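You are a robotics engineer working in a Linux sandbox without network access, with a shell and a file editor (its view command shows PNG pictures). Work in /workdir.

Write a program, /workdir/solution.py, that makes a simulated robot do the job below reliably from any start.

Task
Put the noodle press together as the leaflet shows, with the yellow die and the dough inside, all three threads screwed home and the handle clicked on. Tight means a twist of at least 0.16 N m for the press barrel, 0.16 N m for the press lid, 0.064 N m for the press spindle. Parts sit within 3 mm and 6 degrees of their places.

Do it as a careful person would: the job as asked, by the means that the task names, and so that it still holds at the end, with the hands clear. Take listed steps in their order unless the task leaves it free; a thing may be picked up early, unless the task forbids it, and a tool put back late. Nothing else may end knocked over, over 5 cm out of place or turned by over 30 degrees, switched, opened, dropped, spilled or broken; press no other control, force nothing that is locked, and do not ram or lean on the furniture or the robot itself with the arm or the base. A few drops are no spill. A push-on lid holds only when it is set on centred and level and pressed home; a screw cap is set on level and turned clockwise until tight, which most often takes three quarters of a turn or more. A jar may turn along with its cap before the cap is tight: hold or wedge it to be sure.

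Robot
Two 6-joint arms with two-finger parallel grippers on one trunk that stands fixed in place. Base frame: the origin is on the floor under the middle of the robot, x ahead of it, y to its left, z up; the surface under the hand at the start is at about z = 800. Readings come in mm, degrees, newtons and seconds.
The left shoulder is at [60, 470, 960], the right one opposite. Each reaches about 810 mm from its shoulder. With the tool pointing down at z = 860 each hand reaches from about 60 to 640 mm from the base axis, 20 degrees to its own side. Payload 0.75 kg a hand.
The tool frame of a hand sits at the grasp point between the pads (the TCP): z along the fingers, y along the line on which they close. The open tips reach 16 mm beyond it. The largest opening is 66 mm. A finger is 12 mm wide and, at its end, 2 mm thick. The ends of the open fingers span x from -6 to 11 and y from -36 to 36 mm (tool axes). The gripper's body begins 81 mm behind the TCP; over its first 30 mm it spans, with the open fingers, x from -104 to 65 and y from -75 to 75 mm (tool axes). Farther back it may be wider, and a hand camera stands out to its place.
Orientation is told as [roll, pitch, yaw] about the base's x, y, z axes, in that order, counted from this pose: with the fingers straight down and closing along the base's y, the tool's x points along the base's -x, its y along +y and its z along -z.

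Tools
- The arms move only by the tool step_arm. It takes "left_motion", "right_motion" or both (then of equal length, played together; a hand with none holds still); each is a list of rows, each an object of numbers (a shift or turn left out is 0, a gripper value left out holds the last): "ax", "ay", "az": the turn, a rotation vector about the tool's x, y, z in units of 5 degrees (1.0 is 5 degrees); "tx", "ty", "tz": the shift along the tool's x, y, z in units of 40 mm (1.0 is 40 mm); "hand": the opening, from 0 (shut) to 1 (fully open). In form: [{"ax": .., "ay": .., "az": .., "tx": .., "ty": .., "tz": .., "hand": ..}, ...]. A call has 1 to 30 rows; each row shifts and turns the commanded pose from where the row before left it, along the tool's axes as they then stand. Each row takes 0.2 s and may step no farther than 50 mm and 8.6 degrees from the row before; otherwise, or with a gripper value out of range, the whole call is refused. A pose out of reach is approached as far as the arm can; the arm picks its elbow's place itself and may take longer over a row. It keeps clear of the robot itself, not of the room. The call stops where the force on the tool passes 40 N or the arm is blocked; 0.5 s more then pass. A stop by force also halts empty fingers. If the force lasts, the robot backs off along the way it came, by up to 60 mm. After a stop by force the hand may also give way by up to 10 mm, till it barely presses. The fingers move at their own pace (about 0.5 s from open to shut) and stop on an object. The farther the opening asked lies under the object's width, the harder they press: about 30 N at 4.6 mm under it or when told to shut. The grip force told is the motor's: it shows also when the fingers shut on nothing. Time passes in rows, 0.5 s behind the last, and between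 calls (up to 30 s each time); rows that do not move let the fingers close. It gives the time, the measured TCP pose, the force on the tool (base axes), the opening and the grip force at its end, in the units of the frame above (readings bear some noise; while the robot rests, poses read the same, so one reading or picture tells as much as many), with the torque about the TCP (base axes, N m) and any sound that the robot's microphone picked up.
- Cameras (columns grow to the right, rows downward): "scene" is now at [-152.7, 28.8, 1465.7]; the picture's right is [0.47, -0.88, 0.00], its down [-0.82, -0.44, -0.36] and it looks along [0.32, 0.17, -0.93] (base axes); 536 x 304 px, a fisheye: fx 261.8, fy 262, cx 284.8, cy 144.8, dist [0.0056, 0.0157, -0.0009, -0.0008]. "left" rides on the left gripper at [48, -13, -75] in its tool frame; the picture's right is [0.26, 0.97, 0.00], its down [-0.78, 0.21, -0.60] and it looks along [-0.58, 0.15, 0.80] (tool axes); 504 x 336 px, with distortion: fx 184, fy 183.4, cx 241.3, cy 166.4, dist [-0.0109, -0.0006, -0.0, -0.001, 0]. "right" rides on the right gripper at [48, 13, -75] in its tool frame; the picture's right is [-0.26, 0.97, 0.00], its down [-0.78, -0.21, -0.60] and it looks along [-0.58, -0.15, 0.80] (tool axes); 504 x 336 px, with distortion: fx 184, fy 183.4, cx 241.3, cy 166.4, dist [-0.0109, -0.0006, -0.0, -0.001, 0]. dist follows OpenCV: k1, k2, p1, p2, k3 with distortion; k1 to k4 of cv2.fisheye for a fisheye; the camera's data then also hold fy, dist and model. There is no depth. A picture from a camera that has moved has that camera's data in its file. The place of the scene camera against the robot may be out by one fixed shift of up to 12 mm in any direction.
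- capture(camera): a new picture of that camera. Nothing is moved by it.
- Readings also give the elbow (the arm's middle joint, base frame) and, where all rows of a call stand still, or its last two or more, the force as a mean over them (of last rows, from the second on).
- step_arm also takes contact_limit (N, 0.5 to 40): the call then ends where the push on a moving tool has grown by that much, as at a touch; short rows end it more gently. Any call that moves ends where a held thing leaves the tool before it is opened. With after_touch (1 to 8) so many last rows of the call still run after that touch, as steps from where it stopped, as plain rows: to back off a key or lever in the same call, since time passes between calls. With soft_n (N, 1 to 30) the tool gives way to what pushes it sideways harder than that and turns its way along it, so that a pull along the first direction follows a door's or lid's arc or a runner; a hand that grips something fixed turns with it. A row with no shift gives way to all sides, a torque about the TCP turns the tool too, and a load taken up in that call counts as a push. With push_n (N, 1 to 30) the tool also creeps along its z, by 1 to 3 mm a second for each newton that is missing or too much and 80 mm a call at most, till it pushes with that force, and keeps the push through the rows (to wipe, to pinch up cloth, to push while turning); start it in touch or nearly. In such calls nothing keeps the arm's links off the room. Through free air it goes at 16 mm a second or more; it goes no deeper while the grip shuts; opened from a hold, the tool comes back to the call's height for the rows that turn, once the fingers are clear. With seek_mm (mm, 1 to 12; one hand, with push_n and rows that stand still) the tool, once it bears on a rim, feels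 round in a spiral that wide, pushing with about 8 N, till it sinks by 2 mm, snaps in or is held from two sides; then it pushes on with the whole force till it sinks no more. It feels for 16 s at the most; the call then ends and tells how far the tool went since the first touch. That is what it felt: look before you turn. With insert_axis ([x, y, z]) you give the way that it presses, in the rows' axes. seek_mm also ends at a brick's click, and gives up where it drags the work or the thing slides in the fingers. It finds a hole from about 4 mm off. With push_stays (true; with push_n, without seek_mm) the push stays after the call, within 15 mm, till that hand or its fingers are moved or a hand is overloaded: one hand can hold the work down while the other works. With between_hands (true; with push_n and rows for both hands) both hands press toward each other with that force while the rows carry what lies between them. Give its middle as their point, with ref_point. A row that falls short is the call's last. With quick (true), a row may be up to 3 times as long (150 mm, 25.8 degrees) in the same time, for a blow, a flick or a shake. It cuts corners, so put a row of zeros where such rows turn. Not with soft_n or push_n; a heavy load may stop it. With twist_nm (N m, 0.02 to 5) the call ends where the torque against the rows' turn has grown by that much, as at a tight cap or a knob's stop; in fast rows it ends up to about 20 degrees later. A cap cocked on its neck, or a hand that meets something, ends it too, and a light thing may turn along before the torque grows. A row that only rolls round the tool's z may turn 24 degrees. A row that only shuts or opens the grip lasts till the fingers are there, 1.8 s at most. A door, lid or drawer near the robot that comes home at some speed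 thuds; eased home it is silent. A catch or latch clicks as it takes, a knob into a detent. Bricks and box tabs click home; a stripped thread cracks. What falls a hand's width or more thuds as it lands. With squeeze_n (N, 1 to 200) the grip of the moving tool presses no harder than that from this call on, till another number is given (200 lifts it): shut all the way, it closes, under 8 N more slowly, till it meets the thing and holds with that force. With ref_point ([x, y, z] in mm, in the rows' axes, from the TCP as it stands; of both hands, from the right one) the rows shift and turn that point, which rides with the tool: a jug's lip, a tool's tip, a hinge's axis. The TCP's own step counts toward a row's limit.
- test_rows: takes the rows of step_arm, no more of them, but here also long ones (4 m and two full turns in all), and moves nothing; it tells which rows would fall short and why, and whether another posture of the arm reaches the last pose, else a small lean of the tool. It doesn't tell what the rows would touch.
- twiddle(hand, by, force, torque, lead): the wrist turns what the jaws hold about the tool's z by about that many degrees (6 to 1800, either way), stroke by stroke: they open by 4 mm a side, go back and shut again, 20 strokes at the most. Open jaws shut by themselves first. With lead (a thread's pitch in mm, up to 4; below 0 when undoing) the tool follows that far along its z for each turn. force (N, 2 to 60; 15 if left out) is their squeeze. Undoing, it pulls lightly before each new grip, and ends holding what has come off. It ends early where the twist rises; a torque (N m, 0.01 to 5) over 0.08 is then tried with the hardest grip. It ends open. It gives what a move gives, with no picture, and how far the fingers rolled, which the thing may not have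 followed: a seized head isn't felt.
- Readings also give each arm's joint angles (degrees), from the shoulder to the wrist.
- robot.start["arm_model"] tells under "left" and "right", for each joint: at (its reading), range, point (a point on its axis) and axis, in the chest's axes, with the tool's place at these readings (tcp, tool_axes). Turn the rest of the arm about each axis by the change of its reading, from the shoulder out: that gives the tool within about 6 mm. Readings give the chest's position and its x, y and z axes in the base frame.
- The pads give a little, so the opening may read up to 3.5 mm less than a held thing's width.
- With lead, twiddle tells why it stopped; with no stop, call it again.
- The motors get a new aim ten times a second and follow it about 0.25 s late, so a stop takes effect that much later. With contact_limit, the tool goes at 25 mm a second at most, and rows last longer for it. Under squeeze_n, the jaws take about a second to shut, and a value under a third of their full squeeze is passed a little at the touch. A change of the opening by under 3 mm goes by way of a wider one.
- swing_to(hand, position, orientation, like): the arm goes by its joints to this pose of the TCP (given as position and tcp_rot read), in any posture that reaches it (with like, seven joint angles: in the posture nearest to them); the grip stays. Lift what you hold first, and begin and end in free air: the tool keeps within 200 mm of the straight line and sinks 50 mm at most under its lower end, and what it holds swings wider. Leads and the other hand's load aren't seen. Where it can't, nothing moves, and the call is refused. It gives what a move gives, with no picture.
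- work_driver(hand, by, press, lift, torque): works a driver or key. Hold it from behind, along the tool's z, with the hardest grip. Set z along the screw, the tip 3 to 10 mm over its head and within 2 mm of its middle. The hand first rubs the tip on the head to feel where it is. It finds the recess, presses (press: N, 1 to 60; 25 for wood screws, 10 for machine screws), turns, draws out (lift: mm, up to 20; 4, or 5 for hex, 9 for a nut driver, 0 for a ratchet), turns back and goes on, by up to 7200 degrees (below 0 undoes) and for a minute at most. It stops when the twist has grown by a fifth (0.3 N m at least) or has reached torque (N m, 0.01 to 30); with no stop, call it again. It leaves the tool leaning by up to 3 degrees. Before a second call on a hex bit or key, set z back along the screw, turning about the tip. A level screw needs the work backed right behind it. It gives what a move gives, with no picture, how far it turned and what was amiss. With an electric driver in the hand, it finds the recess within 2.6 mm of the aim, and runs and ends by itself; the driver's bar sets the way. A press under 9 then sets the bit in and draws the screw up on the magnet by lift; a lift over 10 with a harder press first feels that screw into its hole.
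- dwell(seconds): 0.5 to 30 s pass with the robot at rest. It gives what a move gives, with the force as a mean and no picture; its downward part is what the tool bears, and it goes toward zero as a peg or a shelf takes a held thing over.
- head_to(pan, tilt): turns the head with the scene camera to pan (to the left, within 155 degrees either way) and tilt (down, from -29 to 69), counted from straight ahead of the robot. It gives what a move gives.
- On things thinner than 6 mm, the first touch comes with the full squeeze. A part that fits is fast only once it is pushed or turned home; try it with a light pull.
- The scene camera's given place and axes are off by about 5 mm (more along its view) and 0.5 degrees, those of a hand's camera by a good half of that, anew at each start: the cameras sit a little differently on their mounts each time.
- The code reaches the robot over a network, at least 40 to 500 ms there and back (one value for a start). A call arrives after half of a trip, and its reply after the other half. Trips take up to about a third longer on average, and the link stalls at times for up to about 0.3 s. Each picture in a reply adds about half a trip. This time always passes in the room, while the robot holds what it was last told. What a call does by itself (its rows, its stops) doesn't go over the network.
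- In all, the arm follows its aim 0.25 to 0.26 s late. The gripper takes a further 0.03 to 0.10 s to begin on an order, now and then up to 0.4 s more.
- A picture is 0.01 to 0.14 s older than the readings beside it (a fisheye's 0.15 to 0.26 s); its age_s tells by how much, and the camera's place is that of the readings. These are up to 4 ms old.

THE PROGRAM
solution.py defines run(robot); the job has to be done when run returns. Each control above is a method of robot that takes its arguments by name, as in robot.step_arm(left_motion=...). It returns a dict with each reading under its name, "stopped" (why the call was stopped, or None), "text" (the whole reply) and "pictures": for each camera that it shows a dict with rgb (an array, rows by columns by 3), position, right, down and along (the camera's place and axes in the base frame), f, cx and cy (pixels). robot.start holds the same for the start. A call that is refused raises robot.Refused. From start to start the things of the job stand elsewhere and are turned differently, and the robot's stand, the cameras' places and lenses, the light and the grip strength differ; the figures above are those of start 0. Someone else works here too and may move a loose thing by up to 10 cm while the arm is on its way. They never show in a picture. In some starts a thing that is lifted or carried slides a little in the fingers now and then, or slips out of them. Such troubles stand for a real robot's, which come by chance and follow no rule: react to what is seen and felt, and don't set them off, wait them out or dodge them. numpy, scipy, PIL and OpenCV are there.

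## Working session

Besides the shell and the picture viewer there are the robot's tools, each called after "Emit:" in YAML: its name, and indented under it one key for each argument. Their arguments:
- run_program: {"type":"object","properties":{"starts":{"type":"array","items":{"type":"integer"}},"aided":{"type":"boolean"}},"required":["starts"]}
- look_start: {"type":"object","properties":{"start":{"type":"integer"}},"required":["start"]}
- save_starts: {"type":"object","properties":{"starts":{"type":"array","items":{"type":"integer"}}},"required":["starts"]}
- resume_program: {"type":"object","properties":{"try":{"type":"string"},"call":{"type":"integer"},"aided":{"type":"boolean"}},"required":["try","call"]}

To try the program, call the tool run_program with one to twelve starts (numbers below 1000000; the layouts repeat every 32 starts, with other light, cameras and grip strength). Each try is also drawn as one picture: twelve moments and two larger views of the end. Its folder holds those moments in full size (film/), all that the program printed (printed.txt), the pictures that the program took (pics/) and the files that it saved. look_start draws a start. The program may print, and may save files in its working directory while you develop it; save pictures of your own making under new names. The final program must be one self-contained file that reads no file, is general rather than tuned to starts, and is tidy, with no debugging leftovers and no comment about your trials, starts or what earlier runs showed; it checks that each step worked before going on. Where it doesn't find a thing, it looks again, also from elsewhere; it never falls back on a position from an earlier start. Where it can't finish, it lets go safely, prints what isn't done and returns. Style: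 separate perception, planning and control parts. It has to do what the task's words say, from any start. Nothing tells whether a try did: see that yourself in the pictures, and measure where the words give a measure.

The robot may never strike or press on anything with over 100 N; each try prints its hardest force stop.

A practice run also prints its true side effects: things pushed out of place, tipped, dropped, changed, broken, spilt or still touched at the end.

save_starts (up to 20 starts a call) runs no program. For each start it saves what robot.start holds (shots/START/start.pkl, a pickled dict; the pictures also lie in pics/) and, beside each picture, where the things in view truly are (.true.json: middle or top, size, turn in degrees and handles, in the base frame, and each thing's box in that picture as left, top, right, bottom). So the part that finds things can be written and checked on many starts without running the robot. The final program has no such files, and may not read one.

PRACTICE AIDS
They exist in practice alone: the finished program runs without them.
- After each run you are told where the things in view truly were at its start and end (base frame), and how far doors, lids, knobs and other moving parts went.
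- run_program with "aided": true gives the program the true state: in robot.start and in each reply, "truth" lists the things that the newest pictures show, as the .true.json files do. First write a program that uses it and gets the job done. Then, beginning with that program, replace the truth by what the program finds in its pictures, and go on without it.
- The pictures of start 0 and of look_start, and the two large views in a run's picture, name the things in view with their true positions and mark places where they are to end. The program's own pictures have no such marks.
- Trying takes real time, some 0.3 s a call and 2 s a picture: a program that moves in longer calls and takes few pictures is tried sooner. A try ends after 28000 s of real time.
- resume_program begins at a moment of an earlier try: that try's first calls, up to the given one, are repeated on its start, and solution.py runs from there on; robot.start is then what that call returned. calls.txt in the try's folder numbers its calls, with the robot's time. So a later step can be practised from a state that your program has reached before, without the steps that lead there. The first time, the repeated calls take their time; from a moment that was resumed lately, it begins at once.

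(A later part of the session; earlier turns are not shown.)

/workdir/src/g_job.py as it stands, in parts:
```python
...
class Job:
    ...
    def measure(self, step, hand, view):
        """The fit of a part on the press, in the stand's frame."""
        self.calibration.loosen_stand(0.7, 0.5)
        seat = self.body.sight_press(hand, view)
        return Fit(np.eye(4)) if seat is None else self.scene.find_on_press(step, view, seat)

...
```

```bash
cd /workdir; for r in 9 12; do echo "== $r"; dev/l 025_start$r 400 | grep "twist_n\|> screw\|^.\{0,5\}probe\|find_on_press \(barrel\|lid\|spindle\)" | sed 's/ step {L: 30 twist_n: [0-9.]*}//; s/find_on_press/on/; s/^@[0-9]* probe [a-z]* //' | cut -c1-140 | head -100; done
```

```text
== 9
on barrel s0.82 sh1.00 [0.3 0 78] t2.1 T[335 120 929] t0 y100 z79 
> screw barrel t=203.2 cpu=52
 #111 227.8 [342.6 122.7 963.8] [-4.2 3.9 -176.5] F [0.5 -0.8 5.1] T [-0.23 -0.02 0.06] o 50.7 32 
on barrel s0.78 sh1.00 [1.8 0.2 77.2] t0.3 T[335 120 927] t0 y-148 z77 
 #119 242.8 [339.3 122.4 960.6] [-4.3 2.7 -177.6] F [-2.8 2.8 3.9] T [-0.23 -0.18 0.08] o 51.2 32.9 
on barrel s0.78 sh1.00 [2.1 0.1 74.5] t0.1 T[335 120 925] t0 y-40 z75 
 #127 258 [341.2 123.2 959.4] [-3.7 2.7 -177.3] F [0.3 -1.9 4.6] T [0.34 -0.04 0.05] o 51.2 33.5 
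on barrel s0.76 sh1.00 [-1.7 -0.1 72.9] t0.3 T[335 120 923] t0 y68 z73 
 #135 273.1 [341 122.8 957.7] [-4.2 2.6 -177.5] F [-2.2 0.6 2.9] T [0.22 -0.12 -0.01] o 50.7 32.2 
on barrel s0.77 sh1.00 [-0.6 0 71] t0.2 T[335 120 921] t0 y176 z71 
 #142 283.1 [339.8 122.6 959.1] [4.2 -2.7 0.7] F [-1.5 1.9 -0.6] T [-0.38 -0.06 -0.34] o 50.4 33 STOP10: the torque grew by the amount asked
on barrel s0.83 sh0.91 [1.6 0.2 70.5] t1.1 T[335 120 920] t0 y103 z70 
0 q6 126.9 Tz -0.210 [-90 103 171 -133] 
1 q6 125.6 Tz -0.314 [-90 103 171 -133] 
2 q6 122.9 Tz -0.307 [-90 101 171 -133] 
3 q6 121 Tz -0.388 [-90 100 171 -133] 
4 q6 119.4 Tz -0.542 [-90 100 171 -133] 
5 q6 117.4 Tz -0.622 [-90 100 171 -133] 
on barrel s0.85 sh0.91 [0.8 -0.1 70.3] t0.4 T[335 120 920] t0 y100 z70 
on lid s0.87 sh1.00 [-0.6 -0.2 166.6] t0.6 T[335 120 983] t0 y139 z167 
> screw lid t=474.2 cpu=87
 #274 499 [338.8 123 1002.6] [-2.6 2.9 -177.5] F [0.8 -4 0.1] T [-0.08 -0.01 0.02] o 23.4 32.7 
on lid s0.51 sh0.90 [5.3 -1.1 165.5] t8.9 T[335 120 981] t0 y-110 z165 
 #279 511.3 [337.6 122.8 1001.8] [-2.5 2.7 -178.2] F [-1 -2 1.9] T [-0.04 0.06 0.03] o 25 33.1 
on lid s0.46 sh0.88 [4.4 -1.6 160.4] t11 T[335 120 979] t0 y-5 z163 
 #284 523 [337.3 123.1 999.8] [-2.4 2.8 -178.6] F [1.4 -3.8 4.5] T [0.14 0.19 0.05] o 23.4 33.1 
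on lid s0.37 sh0.91 [2.1 -1.3 155.2] t11 T[335 120 977] t0 y114 z161 
 #289 535.3 [336.8 122.9 998.6] [-2.2 2.8 -179.4] F [-1.5 -0.4 0] T [-0.23 0.01 0.04] o 25 32.6 
on lid s0.36 sh0.89 [2.6 -1.6 154.1] t8.5 T[334 120 974] t0 y-141 z159 
 #294 544.2 [341.3 121 997] [2.6 -2.8 -22.7] F [4.1 -4.3 0.4] T [0.26 -0.06 -0.19] o 23.4 32.7 STOP12: the torque grew by the amount asked
on lid s0.59 sh0.91 [4.9 -1.7 158.8] t9.7 T[332 119 974] t0 y135 z158 
0 q6 124.1 Tz -0.018 [-92 98 135 -133] 
1 q6 122.4 Tz -0.054 [-92 98 135 -133] 
2 q6 120.6 Tz -0.236 [-92 98 135 -133] 
3 q6 118.5 Tz -0.235 [-92 98 134 -133] 
4 q6 115.9 Tz -0.279 [-92 98 132 -133] 
5 q6 113.6 Tz -0.290 [-92 98 130 -133] 
6 q6 111.4 Tz -0.316 [-92 98 128 -133] 
7 q6 108.6 Tz -0.331 [-92 98 125 -133] 
8 q6 106.6 Tz -0.390 [-92 98 124 -133] 
9 q6 104.8 Tz -0.471 [-92 98 124 -133] 
10 q6 101.8 Tz -0.380 [-92 98 124 -133] 
11 q6 99.2 Tz -0.372 [-92 98 124 -133] 
12 q6 96.4 Tz -0.341 [-92 98 124 -133] 
13 q6 93.6 Tz -0.286 [-92 98 124 -133] 
14 q6 89.8 Tz -0.106 [-92 98 124 -133] 
15 q6 87.1 Tz -0.060 [-92 98 124 -133] 
16 q6 85 Tz -0.136 [-92 98 124 -133] 
17 q6 82.8 Tz -0.140 [-92 98 124 -133] 
18 q6 80.3 Tz -0.185 [-92 98 124 -133] 
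19 q6 77.8 Tz -0.180 [-92 98 124 -133] 
20 q6 75.6 Tz -0.223 [-92 98 124 -133] 
21 q6 73.4 Tz -0.249 [-92 98 124 -133] 
22 q6 70.6 Tz -0.248 [-92 98 124 -133] 
23 q6 67.9 Tz -0.177 [-94 96 122 -133] 
on lid s0.74 sh1.00 [1.1 -0.6 159.6] t0.5 T[336 121 974] t0 y122 z158 
on spindle s0.67 sh0.98 [0 -0.3 188.3] t0.3 T[335 121 1033] t0 y-86 z187 
> screw spindle t=630.9 cpu=96
 #388 652 [341.7 123.4 1066.2] [-4 3.4 -179.9] F [5.2 -5.2 -0.5] T [0.07 0.03 0.06] o 24.7 33.1 
on spindle s0.76 sh0.96 [-0.2 0.1 183.3] t0.1 T[336 121 1030] t0 y22 z184 
 #394 665.1 [340.4 123.7 1060.7] [-3.6 2.9 -179.6] F [1.9 -3.2 -0.1] T [-0.03 0.05 0] o 24.4 32.7 
on spindle s0.71 sh0.96 [-0.8 0.2 179.8] t0.2 T[336 121 1026] t0 y132 z180 
 #402 679.8 [339.9 123.4 1055.1] [-3.8 2.7 179.9] F [0.2 -2.2 -0.6] T [-0.07 0.04 -0.02] o 25 32.9 
on spindle s0.71 sh0.95 [-0.8 0.2 176.9] t0.2 T[336 121 1023] t0 y-119 z177 
 #410 694.2 [340.6 123.7 1053] [-3.5 2.7 179.1] F [4.9 -6.8 0.1] T [0.17 0.03 0] o 24.4 33.4 
on spindle s0.70 sh0.90 [-0.8 0 173.3] t0.4 T[335 121 1019] t0 y-13 z173 
 #416 707 [341.4 123.2 1049.7] [-4.4 2.8 -179.7] F [-0.3 0.4 0.4] T [0.16 0.12 0.05] o 24.7 33.1 
on spindle s0.70 sh0.88 [-0.9 0.2 169.7] t0.3 T[335 121 1016] t0 y96 z170 
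 #423 720.2 [341 123.3 1047.2] [-2.4 4.2 -152.7] F [0.1 -0.6 1.1] T [0.01 -0.06 -0.15] o 25 33 STOP28: the torque grew by the amount asked
on spindle s0.69 sh0.86 [-1.1 0 166.5] t0.5 T[335 121 1013] t0 y-126 z167 
0 q6 122.6 Tz -0.125 [-94 96 122 -127] 
1 q6 121 Tz -0.277 [-94 96 122 -127] 
2 q6 118.9 Tz -0.404 [-94 96 122 -127] 
3 q6 117.1 Tz -0.425 [-94 96 122 -127] 
on spindle s0.71 sh0.87 [0.3 -0.4 168.6] t0.6 T[335 121 1013] t0 y-127 z167 
== 12
on barrel s0.81 sh1.00 [0.5 0 77.4] t0.8 T[463 94 929] t0 y123 z79 
> screw barrel t=245.9 cpu=81
 #135 270.7 [464.9 93.3 963.3] [2.4 -1.4 -175.3] F [0.5 0.8 1.1] T [0.07 0.01 0.03] o 50.6 32.8 
on barrel s0.79 sh1.00 [1.2 0.4 76.7] t0.7 T[465 95 927] t0 y-124 z77 
 #143 285.9 [463.2 93.1 967] [2.9 -1.5 -175.7] F [2.1 -1.9 10.4] T [0.33 0.18 0] o 51.3 33.5 
on barrel s0.78 sh1.00 [0 0.3 74.5] t0.3 T[465 95 925] t0 y-15 z75 
 #151 300.9 [463.5 93.1 961.5] [2.9 -1.7 -175.5] F [2 -1.1 8.8] T [0.38 0.2 0.02] o 51.3 33.1 
on barrel s0.76 sh1.00 [-0.6 0.1 72.5] t0.4 T[465 95 923] t0 y95 z73 
 #158 315 [464.2 93.6 962.9] [3.5 -0.8 -175.6] F [7.9 -6.7 -0.9] T [0.11 0.1 0.03] o 50.8 32.7 
on barrel s0.70 sh0.98 [2.9 0.2 70.5] t0.3 T[465 95 921] t0 y-155 z71 
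 #165 325.4 [462.6 93 962.1] [-3.1 1.2 -0.4] F [1.1 -2.2 1.5] T [-0.02 0.05 -0.31] o 50.6 32.2 STOP10: the torque grew by the amount asked
on barrel s0.82 sh0.92 [-0.9 -0.1 70] t2 T[465 95 920] t0 y128 z70 
0 q6 117.1 Tz -0.252 [91 128 1 -170] 
1 q6 115.1 Tz -0.288 [91 127 1 -170] 
2 q6 112.5 Tz -0.330 [91 125 1 -170] 
3 q6 110 Tz -0.310 [91 123 1 -170] 
4 q6 107.9 Tz -0.378 [91 122 1 -170] 
5 q6 106.6 Tz -0.533 [91 122 1 -170] 
6 q6 104.7 Tz -0.630 [90 122 1 -170] 
on barrel s0.86 sh0.92 [0.7 0 70.2] t0.4 T[464 95 920] t0 y122 z70 
on lid s0.76 sh1.00 [-0.5 0.2 170.1] t1.7 T[370 104 983] t0 y114 z167 
> screw lid t=610.2 cpu=140
 #341 629.1 [363 100.7 1009.4] [4.1 -1.7 -176.3] F [-1.2 -0.1 8.2] T [-0.04 0.13 0.05] o 24.8 32.5 
on lid s0.83 sh0.92 [2.7 0.1 165] t0.4 T[370 104 981] t0 y-139 z165 
 #348 642.4 [369 101.4 1002.4] [2.8 -1.4 -175.8] F [0.2 1.7 6.1] T [0.17 0.13 0.02] o 23.2 33.1 
on lid s0.82 sh0.90 [1.5 -0.4 163] t0.5 T[371 104 979] t0 y-18 z163 
 #354 655.4 [364.3 100.8 1000.6] [3.4 -2 -176.5] F [7.1 -9.5 0] T [0.2 0.12 0.01] o 25.1 33 
on lid s0.34 sh0.82 [0.8 0 153.4] t10.3 T[369 103 977] t0 y90 z161 
 #359 667.1 [356.2 97.7 998.9] [3.5 -2.5 -178.3] F [-0.2 -2.4 0.7] T [0.05 0.13 0.01] o 23.5 32.8 
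 #364 676.6 [359.9 98.5 997.9] [-4.4 0.7 -17.1] F [0.3 1.4 -0.5] T [-0.02 -0.12 -0.17] o 25.1 33.4 STOP12: the torque grew by the amount ask
on lid s0.81 sh0.80 [3.8 -0.2 156] t2.3 T[358 103 974] t0 y113 z158 
0 q6 122.2 Tz -0.203 [80 112 111 -170] 
1 q6 120.3 Tz -0.267 [80 112 111 -170] 
2 q6 118.1 Tz -0.274 [80 112 111 -170] 
3 q6 113.8 Tz 0.006 [80 112 111 -170] 
4 q6 113.1 Tz -0.261 [80 112 111 -170] 
5 q6 111 Tz -0.367 [80 112 109 -170] 
6 q6 108.2 Tz -0.339 [80 112 106 -170] 
7 q6 106.1 Tz -0.365 [80 112 104 -170] 
8 q6 101.5 Tz -0.064 [80 112 102 -170] 
9 q6 100 Tz -0.198 [80 112 102 -170] 
10 q6 97.1 Tz -0.116 [80 112 102 -170] 
11 q6 94.6 Tz -0.186 [80 112 102 -170] 
12 q6 92.2 Tz -0.138 [80 112 102 -170] 
13 q6 90.2 Tz -0.213 [80 112 102 -170] 
14 q6 87.9 Tz -0.298 [80 112 102 -170] 
15 q6 85.6 Tz -0.303 [80 112 102 -170] 
16 q6 83.1 Tz -0.292 [79 111 101 -170] 
17 q6 81.6 Tz -0.453 [79 110 101 -170] 
18 q6 80.7 Tz -0.684 [79 110 101 -170] 
on lid s0.53 sh0.90 [-1.6 2.5 152] t4.6 T[364 106 974] t0 y101 z158 
on lid s0.80 sh0.93 [4.1 1.1 156.3] t1 T[364 106 974] t0 y101 z158 
```

```bash
cd /workdir && dev/l 025_start12 160 | sed -n '/> screw lid/,/does not sit/p' | grep -v "probe\|twist_n" ; dev/l 025_start9 160 | sed -n '/> screw lid/,/probe/p' | grep find_press
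```

```text
> screw lid t=610.2 cpu=140
@102 find_press s0.84 sh0.27 d[-2.8 0.7 1 -0.2 -0.9 0.4]
approach True [0.3 -0.1 -1.3 0 0.1 0.1] 
@103 find_press s0.81 sh0.19 d[-0.4 0 0.1 -0.1 -0.7 0.1]
find_on_press lid s0.83 sh0.92 [2.7 0.1 165] t0.4 T[370 104 981] t0 y-139 z165 
@104 find_press s0.77 sh0.29 d[-0.8 1.6 0.3 -0.4 -0.1 -0.5]
find_on_press lid s0.82 sh0.90 [1.5 -0.4 163] t0.5 T[371 104 979] t0 y-18 z163 
@105 find_press s0.86 sh0.13 d[-5.1 -1.1 -2.6 -0.2 -4.8 -1.3]
find_on_press lid s0.34 sh0.82 [0.8 0 153.4] t10.3 T[369 103 977] t0 y90 z161 
@106 find_large stand s0.35 [360.2 104.8 803.8] y87 cpu0.7
find_press s0.53 sh0.34 d[5.4 -6.5 2.3 2.6 -1.7 176.8]
@107 find_large stand s0.41 [354.3 104.6 800.4] y82 cpu0.7
find_press s0.56 sh0.39 d[4.4 -11.4 2.4 3 0.1 172.5]
observe REJECTED 
find_on_press lid s0.81 sh0.80 [3.8 -0.2 156] t2.3 T[358 103 974] t0 y113 z158 
@127 find_press s0.82 sh0.47 d[6.3 -7 -1.3 3 3.5 -4.3]
observe REJECTED 
find_on_press lid s0.53 sh0.90 [-1.6 2.5 152] t4.6 T[364 106 974] t0 y101 z158 
@128 find_large stand s0.55 [375.1 103.1 804.7] y77 cpu0.6
find_press s0.62 sh0.40 d[-10.2 0.2 7.5 -2.2 -2.1 -0.3]
observe REJECTED 
find_on_press lid s0.80 sh0.93 [4.1 1.1 156.3] t1 T[364 106 974] t0 y101 z158 
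PRINT 709.8 lid: it does not sit right on the press
@79 find_press s0.81 sh0.27 d[-0.2 0.3 0.5 0 -0.8 0.2]
@80 find_press s0.82 sh0.23 d[-2.4 -0.6 -1.7 0.1 -2.3 -0]
@81 find_press s0.82 sh0.24 d[-2.9 -0.4 -2.3 0.2 -3.3 -0.1]
@82 find_press s0.83 sh0.24 d[-3.1 -0.1 -2.5 0.3 -3.5 -0]
@83 find_press s0.82 sh0.24 d[-2.9 -0.7 -2.6 0.5 -3.4 -0.3]
@84 find_press s0.74 sh0.30 d[-0.3 -1.9 -1.6 0 -1.8 -1.2]
```

```bash
cd /workdir; wc -l src/*.py; cat src/g_job.py
```

```text
   281 src/a_geometry.py
   232 src/b_models.py
   482 src/c_vision.py
   187 src/d_scene.py
   392 src/e_planning.py
   331 src/f_control.py
   325 src/g_job.py
  2230 total


# ======================================================================================
# The job
# ======================================================================================

class Job:
    """Goes through the leaflet, checks each step, and tries it again if it failed."""
    ATTEMPTS = 6

    def __init__(self, robot):
        self.robot, self.body = robot, Body(robot)
        self.scene, self.calibration = self.body.scene, self.body.calibration
        self.planner = Planner(self.scene, {side: hand.reach for side, hand in self.body.hands.items()})
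        self.done = []

    def work(self):
        if self.attempt("survey", self.body.survey):
            for step in STEPS:
                if not self.attempt(step.part.name, self.carry_out, step):
                    break
                self.done.append(step)
        self.attempt("clearing the hands", self.let_go)

    def attempt(self, name, action, *arguments):
        for _ in range(self.ATTEMPTS):
            try:
                action(*arguments)
                return True
            except (Trouble, self.robot.Refused) as trouble:
                print(f"{name}: {trouble}")
                self.recover()
        return False

    def recover(self):
        """Notes what was lost from the hands and backs them off."""
        reply = self.robot.dwell(seconds=0.5)
        for side in sorted(self.body.out):
            hand = self.body.hands[side]
            hand.read(reply)
            if hand.load and hand.opening < 3:
                part, where = hand.load.part, hand.tool @ hand.load.pose
                self.scene.places[part], hand.load = shift(z=COUNTER - part.lowest(where)) @ where, None
            if hand.load:
                hand.withdraw(30 * Z)
            else:
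                hand.withdraw(-30 * hand.tool[:3, 2])
                hand.open_to(MAX_OPENING)

    def let_go(self):
        for hand in self.body.hands.values():
            if hand.load:
                self.put_down(hand)
        self.body.park()

    def carry_out(self, step):
        if step.part not in self.scene.fitted:
            hand = next((hand for hand in self.body.hands.values() if hand.load), None)
            if hand is None:
                self.make_room(step)
                hand = self.fetch(step)
            self.set_on(step, hand)
        if step.twist:
            self.screw(step)
        if step.part is HANDLE and not any(hand.snapped for hand in self.body.hands.values()):
            self.click(step)

    # ---- fetching ----

    def plan_fetch(self, step):
        """The grasp to take a part with, and whether it can be set on with that grasp."""
        cost, grasp = self.planner.direct(step)
        if cost > 3.5:
            first_leg, detour = self.planner.relay(step.part)
            if first_leg + 2 < cost:
                return detour, False
        if grasp is None:
            raise Trouble("there is no way to grasp it")
        return grasp, True

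    def fetch(self, step):
        """Gets a part into a hand that can set it on, if need be by way of a better place on the counter."""
        part = step.part
        for _ in range(6):
            if part not in self.scene.places:
                self.body.search(part)
            middle = part.middle(self.scene.places[part])
            hand = self.body.hand("left" if middle[1] > -20 else "right")
            views = self.body.inspect(hand, part)
            if views:
                grasp, direct = self.plan_fetch(step)
                hand = self.body.hand(grasp.side)
                self.pick(hand, part, grasp, views)
                if direct:
                    return hand
                self.put_down(hand)
        raise Trouble("it does not get into the hand as it should")

    def pick(self, hand, part, grasp, views):
        screens = self.scene.things(part)
        hand.open_to(grasp.opening)
        self.body.reach(hand, grasp.tool @ shift(z=-STANDOFF))
        view = hand.look()
        near = refine([view], part.solids, grasp.where, (6, 6, 6, 2, 2, 2), (6, 4, 3, 2, 1, 0.8), screens)
        if near.score < part.sure - 0.12:
            raise Trouble("it is no longer where it was")
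        fit = refine(views + [view], part.solids, near.pose, (5, 5, 5, 4, 4, 4), (3, 2, 1.5, 1, 0.8), screens, slack=3)
        grasp.where = levelled(part, fit.pose)
        if not hand.approach(grasp.tool):
            self.planner.blocked.append(grasp.tool)
            raise Trouble("the fingers met something on the way to it")
        self.close_on(hand, grasp)
        held = inv(hand.tool) @ grasp.where
        hand.load = Load(part, shift(y=-(held @ grasp.grip.tool @ PINCH)[1, 3]) @ held, grasp.grip.width)
        del self.scene.places[part]
        hand.withdraw(50 * Z)
        self.check_load(hand, hand.look())

    def close_on(self, hand, grasp):
        hand.open_to(0)
        if not -5 < hand.opening - grasp.grip.width < 3:
            self.planner.blocked.append(grasp.tool)
            hand.open_to(grasp.opening)
            raise Trouble("the fingers did not close on it as they should")

    def check_load(self, hand, view):
        """Makes sure that the part is still in the hand, and sees how it sits there."""
        if hand.opening < 3:
            raise Trouble("it slipped out of the fingers")
        fit = refit_held(view, hand.load.part, hand.tool, hand.load.pose, self.scene.things())
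        if fit.score > 0.25:
            hand.load.pose = fit.pose

    def release(self, hand):
        hand.open_to(hand.load.width + 6)
        hand.load = None
        hand.withdraw(-STANDOFF * hand.tool[:3, 2])

    def put_down(self, hand):
        load = hand.load
        _, where = self.planner.putting_down(hand.side, load.part, inv(load.pose), load.width, self.planner.rests(load.part))
        if where is None:
            raise Trouble("there is no room to put it down")
        self.body.reach(hand, shift(z=30) @ where @ inv(load.pose))
        self.check_load(hand, hand.look())
        self.lower(hand, where, 12, -18)
        self.scene.places[load.part] = hand.tool @ load.pose
        self.release(hand)

    def lower(self, hand, where, free, end, within=np.inf):
        """Brings the held part down till it touches, from free to end above a pose, centred over it to within that much."""
        def miss():
            return (hand.tool @ hand.load.pose - where)[:3, 3]

        def tool(height):
            return pose(where[:3, 2] * height) @ where @ inv(hand.load.pose)

        for _ in range(4):
            hand.slide(tool(free), 6)
            if norm(np.cross(miss(), where[:3, 2])) < within:
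                break
        for _ in range(3):
            before = miss()[2]
            if hand.slide(tool(end), 3, contact_limit=4) or before - miss()[2] < 1:
                break
        if hand.opening < 3:
            raise Trouble("it slipped out of the fingers")

    # ---- setting on ----

    def line_up(self, step, hand):
        """Holds the part over the press; gives the press's pose and the part's turn against it."""
        load, part = hand.load, step.part
        for _ in range(3):
            stand = self.scene.stand
            _, where = self.planner.setting_on(hand.side, step, inv(load.pose), load.width)
            if where is None:
                self.put_down(hand)
                raise Trouble("it cannot be set on the way it is held")
            spin = pose(rotation=inv(stand) @ where)
            self.body.reach(hand, stand @ shift(z=step.hover) @ spin @ inv(load.pose))
            before = load.pose
            seat = self.sight(hand)
            if norm(seat[:3, 3] - stand[:3, 3]) < 12 and angle_between(before[:3, 2], load.pose[:3, 2]) < 8:
                hand.slide(seat @ shift(z=step.rim + 9) @ spin @ inv(load.pose), 8, rest=1)
                return self.sight(hand, refit=not step.inside), spin
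        raise Trouble("it does not line up with the press")

    def sight(self, hand, refit=True):
        """Looks at the press, and at the part in the hand if there is one; gives the press's pose."""
        self.view = view = hand.look()
        self.calibration.loosen_stand(0.7, 0.3)
        if hand.load and refit:
            self.check_load(hand, view)
        seat = self.body.sight_press(hand, view)
        if seat is None:
            raise Trouble("the press is not where it was")
        return seat

    def set_on(self, step, hand):
        """Lowers the part by touch; if it lands on the rim, it is lifted and aimed anew, and at last it feels round."""
        load = hand.load
        seat, spin = self.line_up(step, hand)
        lowest = self.planner.lowest_level(step, seat @ spin, inv(load.pose), load.width)
        for attempt in range(5):
            if attempt == (1 if step.inside else 3):
                hand.press(4, seek_mm=4)
            else:
                self.lower(hand, seat @ spin, step.rim + 4, lowest - 6 * (lowest <= step.rest), 1.0)
            seat = self.sight(hand, refit=not step.inside)
            if step.entered(inv(seat) @ hand.tool @ load.pose, 1.3 + 0.3 * attempt):
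                break
        else:
            raise Trouble("it does not go on")
        self.scene.fitted[step.part] = shift(z=step.rest) @ spin
        self.release(hand)
        self.check_seat(step, hand)

    def measure(self, step, hand, view):
        """The fit of a part on the press, in the stand's frame."""
        self.calibration.loosen_stand(0.7, 0.5)
        seat = self.body.sight_press(hand, view)
        return Fit(np.eye(4)) if seat is None else self.scene.find_on_press(step, view, seat)

    def check_seat(self, step, hand):
        """Makes sure that a part sits centred and upright on the press; gives its level."""
        part = step.part
        fit = self.measure(step, hand, hand.look())
        if not step.holds(fit):
            view = self.body.view(hand, apply(self.scene.stand, (step.rim + part.height / 3) * Z), 170,
                                  15 if step.inside else 50)
            fit = self.measure(step, hand, view) if view else fit
        if not step.holds(fit):
            self.scene.places[part] = self.scene.stand @ fit.pose
            del self.scene.fitted[part]
            raise Trouble("it does not sit right on the press")
        self.scene.fitted[part] = shift(z=fit.pose[2, 3]) @ turn(Z, heading(fit.pose[:3, 0]))
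        return fit.pose[2, 3]

    # ---- fastening ----

    def screw(self, step):
        """Turns a part stroke by stroke till it is home and stands a slow twist."""
        part, hand = step.part, self.body.hand("left")
        grasp = self.planner.turning(step)
        if grasp is None:
            raise Trouble("the hand does not get over it to turn it")
        self.take_hold(hand, grasp)
        for _ in range(10):
            turned = hand.roll(STROKE, 8.4, step.pitch, twist_nm=step.twist)
            bound = hand.reply["stopped"]
            self.regrip(step, hand, grasp, turned)
            if bound:
                break
        PROBE(self, step, hand)
        hand.open_to(grasp.opening)
        hand.withdraw(STANDOFF * Z)
        self.scene.fitted[part] = shift(z=step.home)
        level = self.check_seat(step, hand)
        if not bound or level > step.home + 2.5:
            raise Trouble("it is not yet tight")
        self.scene.fitted[part] = shift(z=step.home)
        self.scene.fast.append(part)

    def regrip(self, step, hand, grasp, turned):
        """Lets go of a part on its thread, winds the wrist back, sees how low the part has got and grips it anew."""
        hand.open_to(grasp.opening)
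        hand.roll(-turned)
        fit = self.measure(step, hand, hand.look())
        if step.holds(fit):
            self.scene.fitted[step.part] = shift(z=np.clip(fit.pose[2, 3], step.home, step.rest))
            goal = (self.planner.turning(step) or grasp).tool
            for _ in range(3):
                if norm(offset(goal, hand.tool)[:3] / [1, 1, 2]) > 1:
                    hand.slide(goal, 4)
        self.close_on(hand, grasp)

    def click(self, step):
        top = self.scene.stand @ shift(z=self.scene.fitted[HANDLE][2, 3] + HANDLE.height)
        _, (side, tool) = self.planner.pressing(top)
        hand = self.body.hand(side)
        hand.open_to(0)
        self.body.reach(hand, shift(z=25) @ tool)
        tool = self.sight(hand) @ inv(self.scene.stand) @ tool
        hand.slide(shift(z=8) @ tool, 8)
        hand.slide(shift(z=-4) @ tool, 4, contact_limit=4)
        for force in (10, 18, 28):
            hand.press(force, rows=8)
            if hand.snapped:
                break
        hand.withdraw(35 * Z)
        hand.open_to(MAX_OPENING)
        if self.check_seat(step, hand) > step.home + 2:
            raise Trouble("it has not clicked on")

    def make_room(self, step):
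        """Slides the press to where the arms can work on it, if they can hardly do so where it stands."""
        handhold = BARREL if BARREL in self.scene.fast else STAND
        plan = step.part not in (BARREL, HANDLE) and self.planner.dragging(handhold)
        if plan:
            grasp, way = plan
            hand = self.body.hand(grasp.side)
            self.take_hold(hand, grasp)
            self.calibration.set_stand(pose(hand.drag(way)) @ self.scene.stand, 5, 4)
            hand.open_to(grasp.opening)
            hand.withdraw(-STANDOFF * hand.tool[:3, 2])
            self.sight(hand)

    def take_hold(self, hand, grasp):
        """Closes the hand on the press."""
        hand.open_to(grasp.opening)
        ways = (grasp.tool @ shift(z=-back) for back in (STANDOFF, 35, 28, 20, 8))
        self.body.reach(hand, next(way for way in ways if hand.reach.joints(way) is not None))
        on_stand = inv(self.scene.stand) @ grasp.where
        grasp.where = self.sight(hand) @ on_stand
        if not hand.approach(grasp.tool):
            raise Trouble("the fingers met something on the way to it")
        self.close_on(hand, grasp)


def run(robot):
    job = Job(robot)
    job.work()
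    missing = [step.part.name for step in STEPS if step not in job.done]
    print("Not done: " + ", ".join(missing) if missing else "The press is put together.")
```

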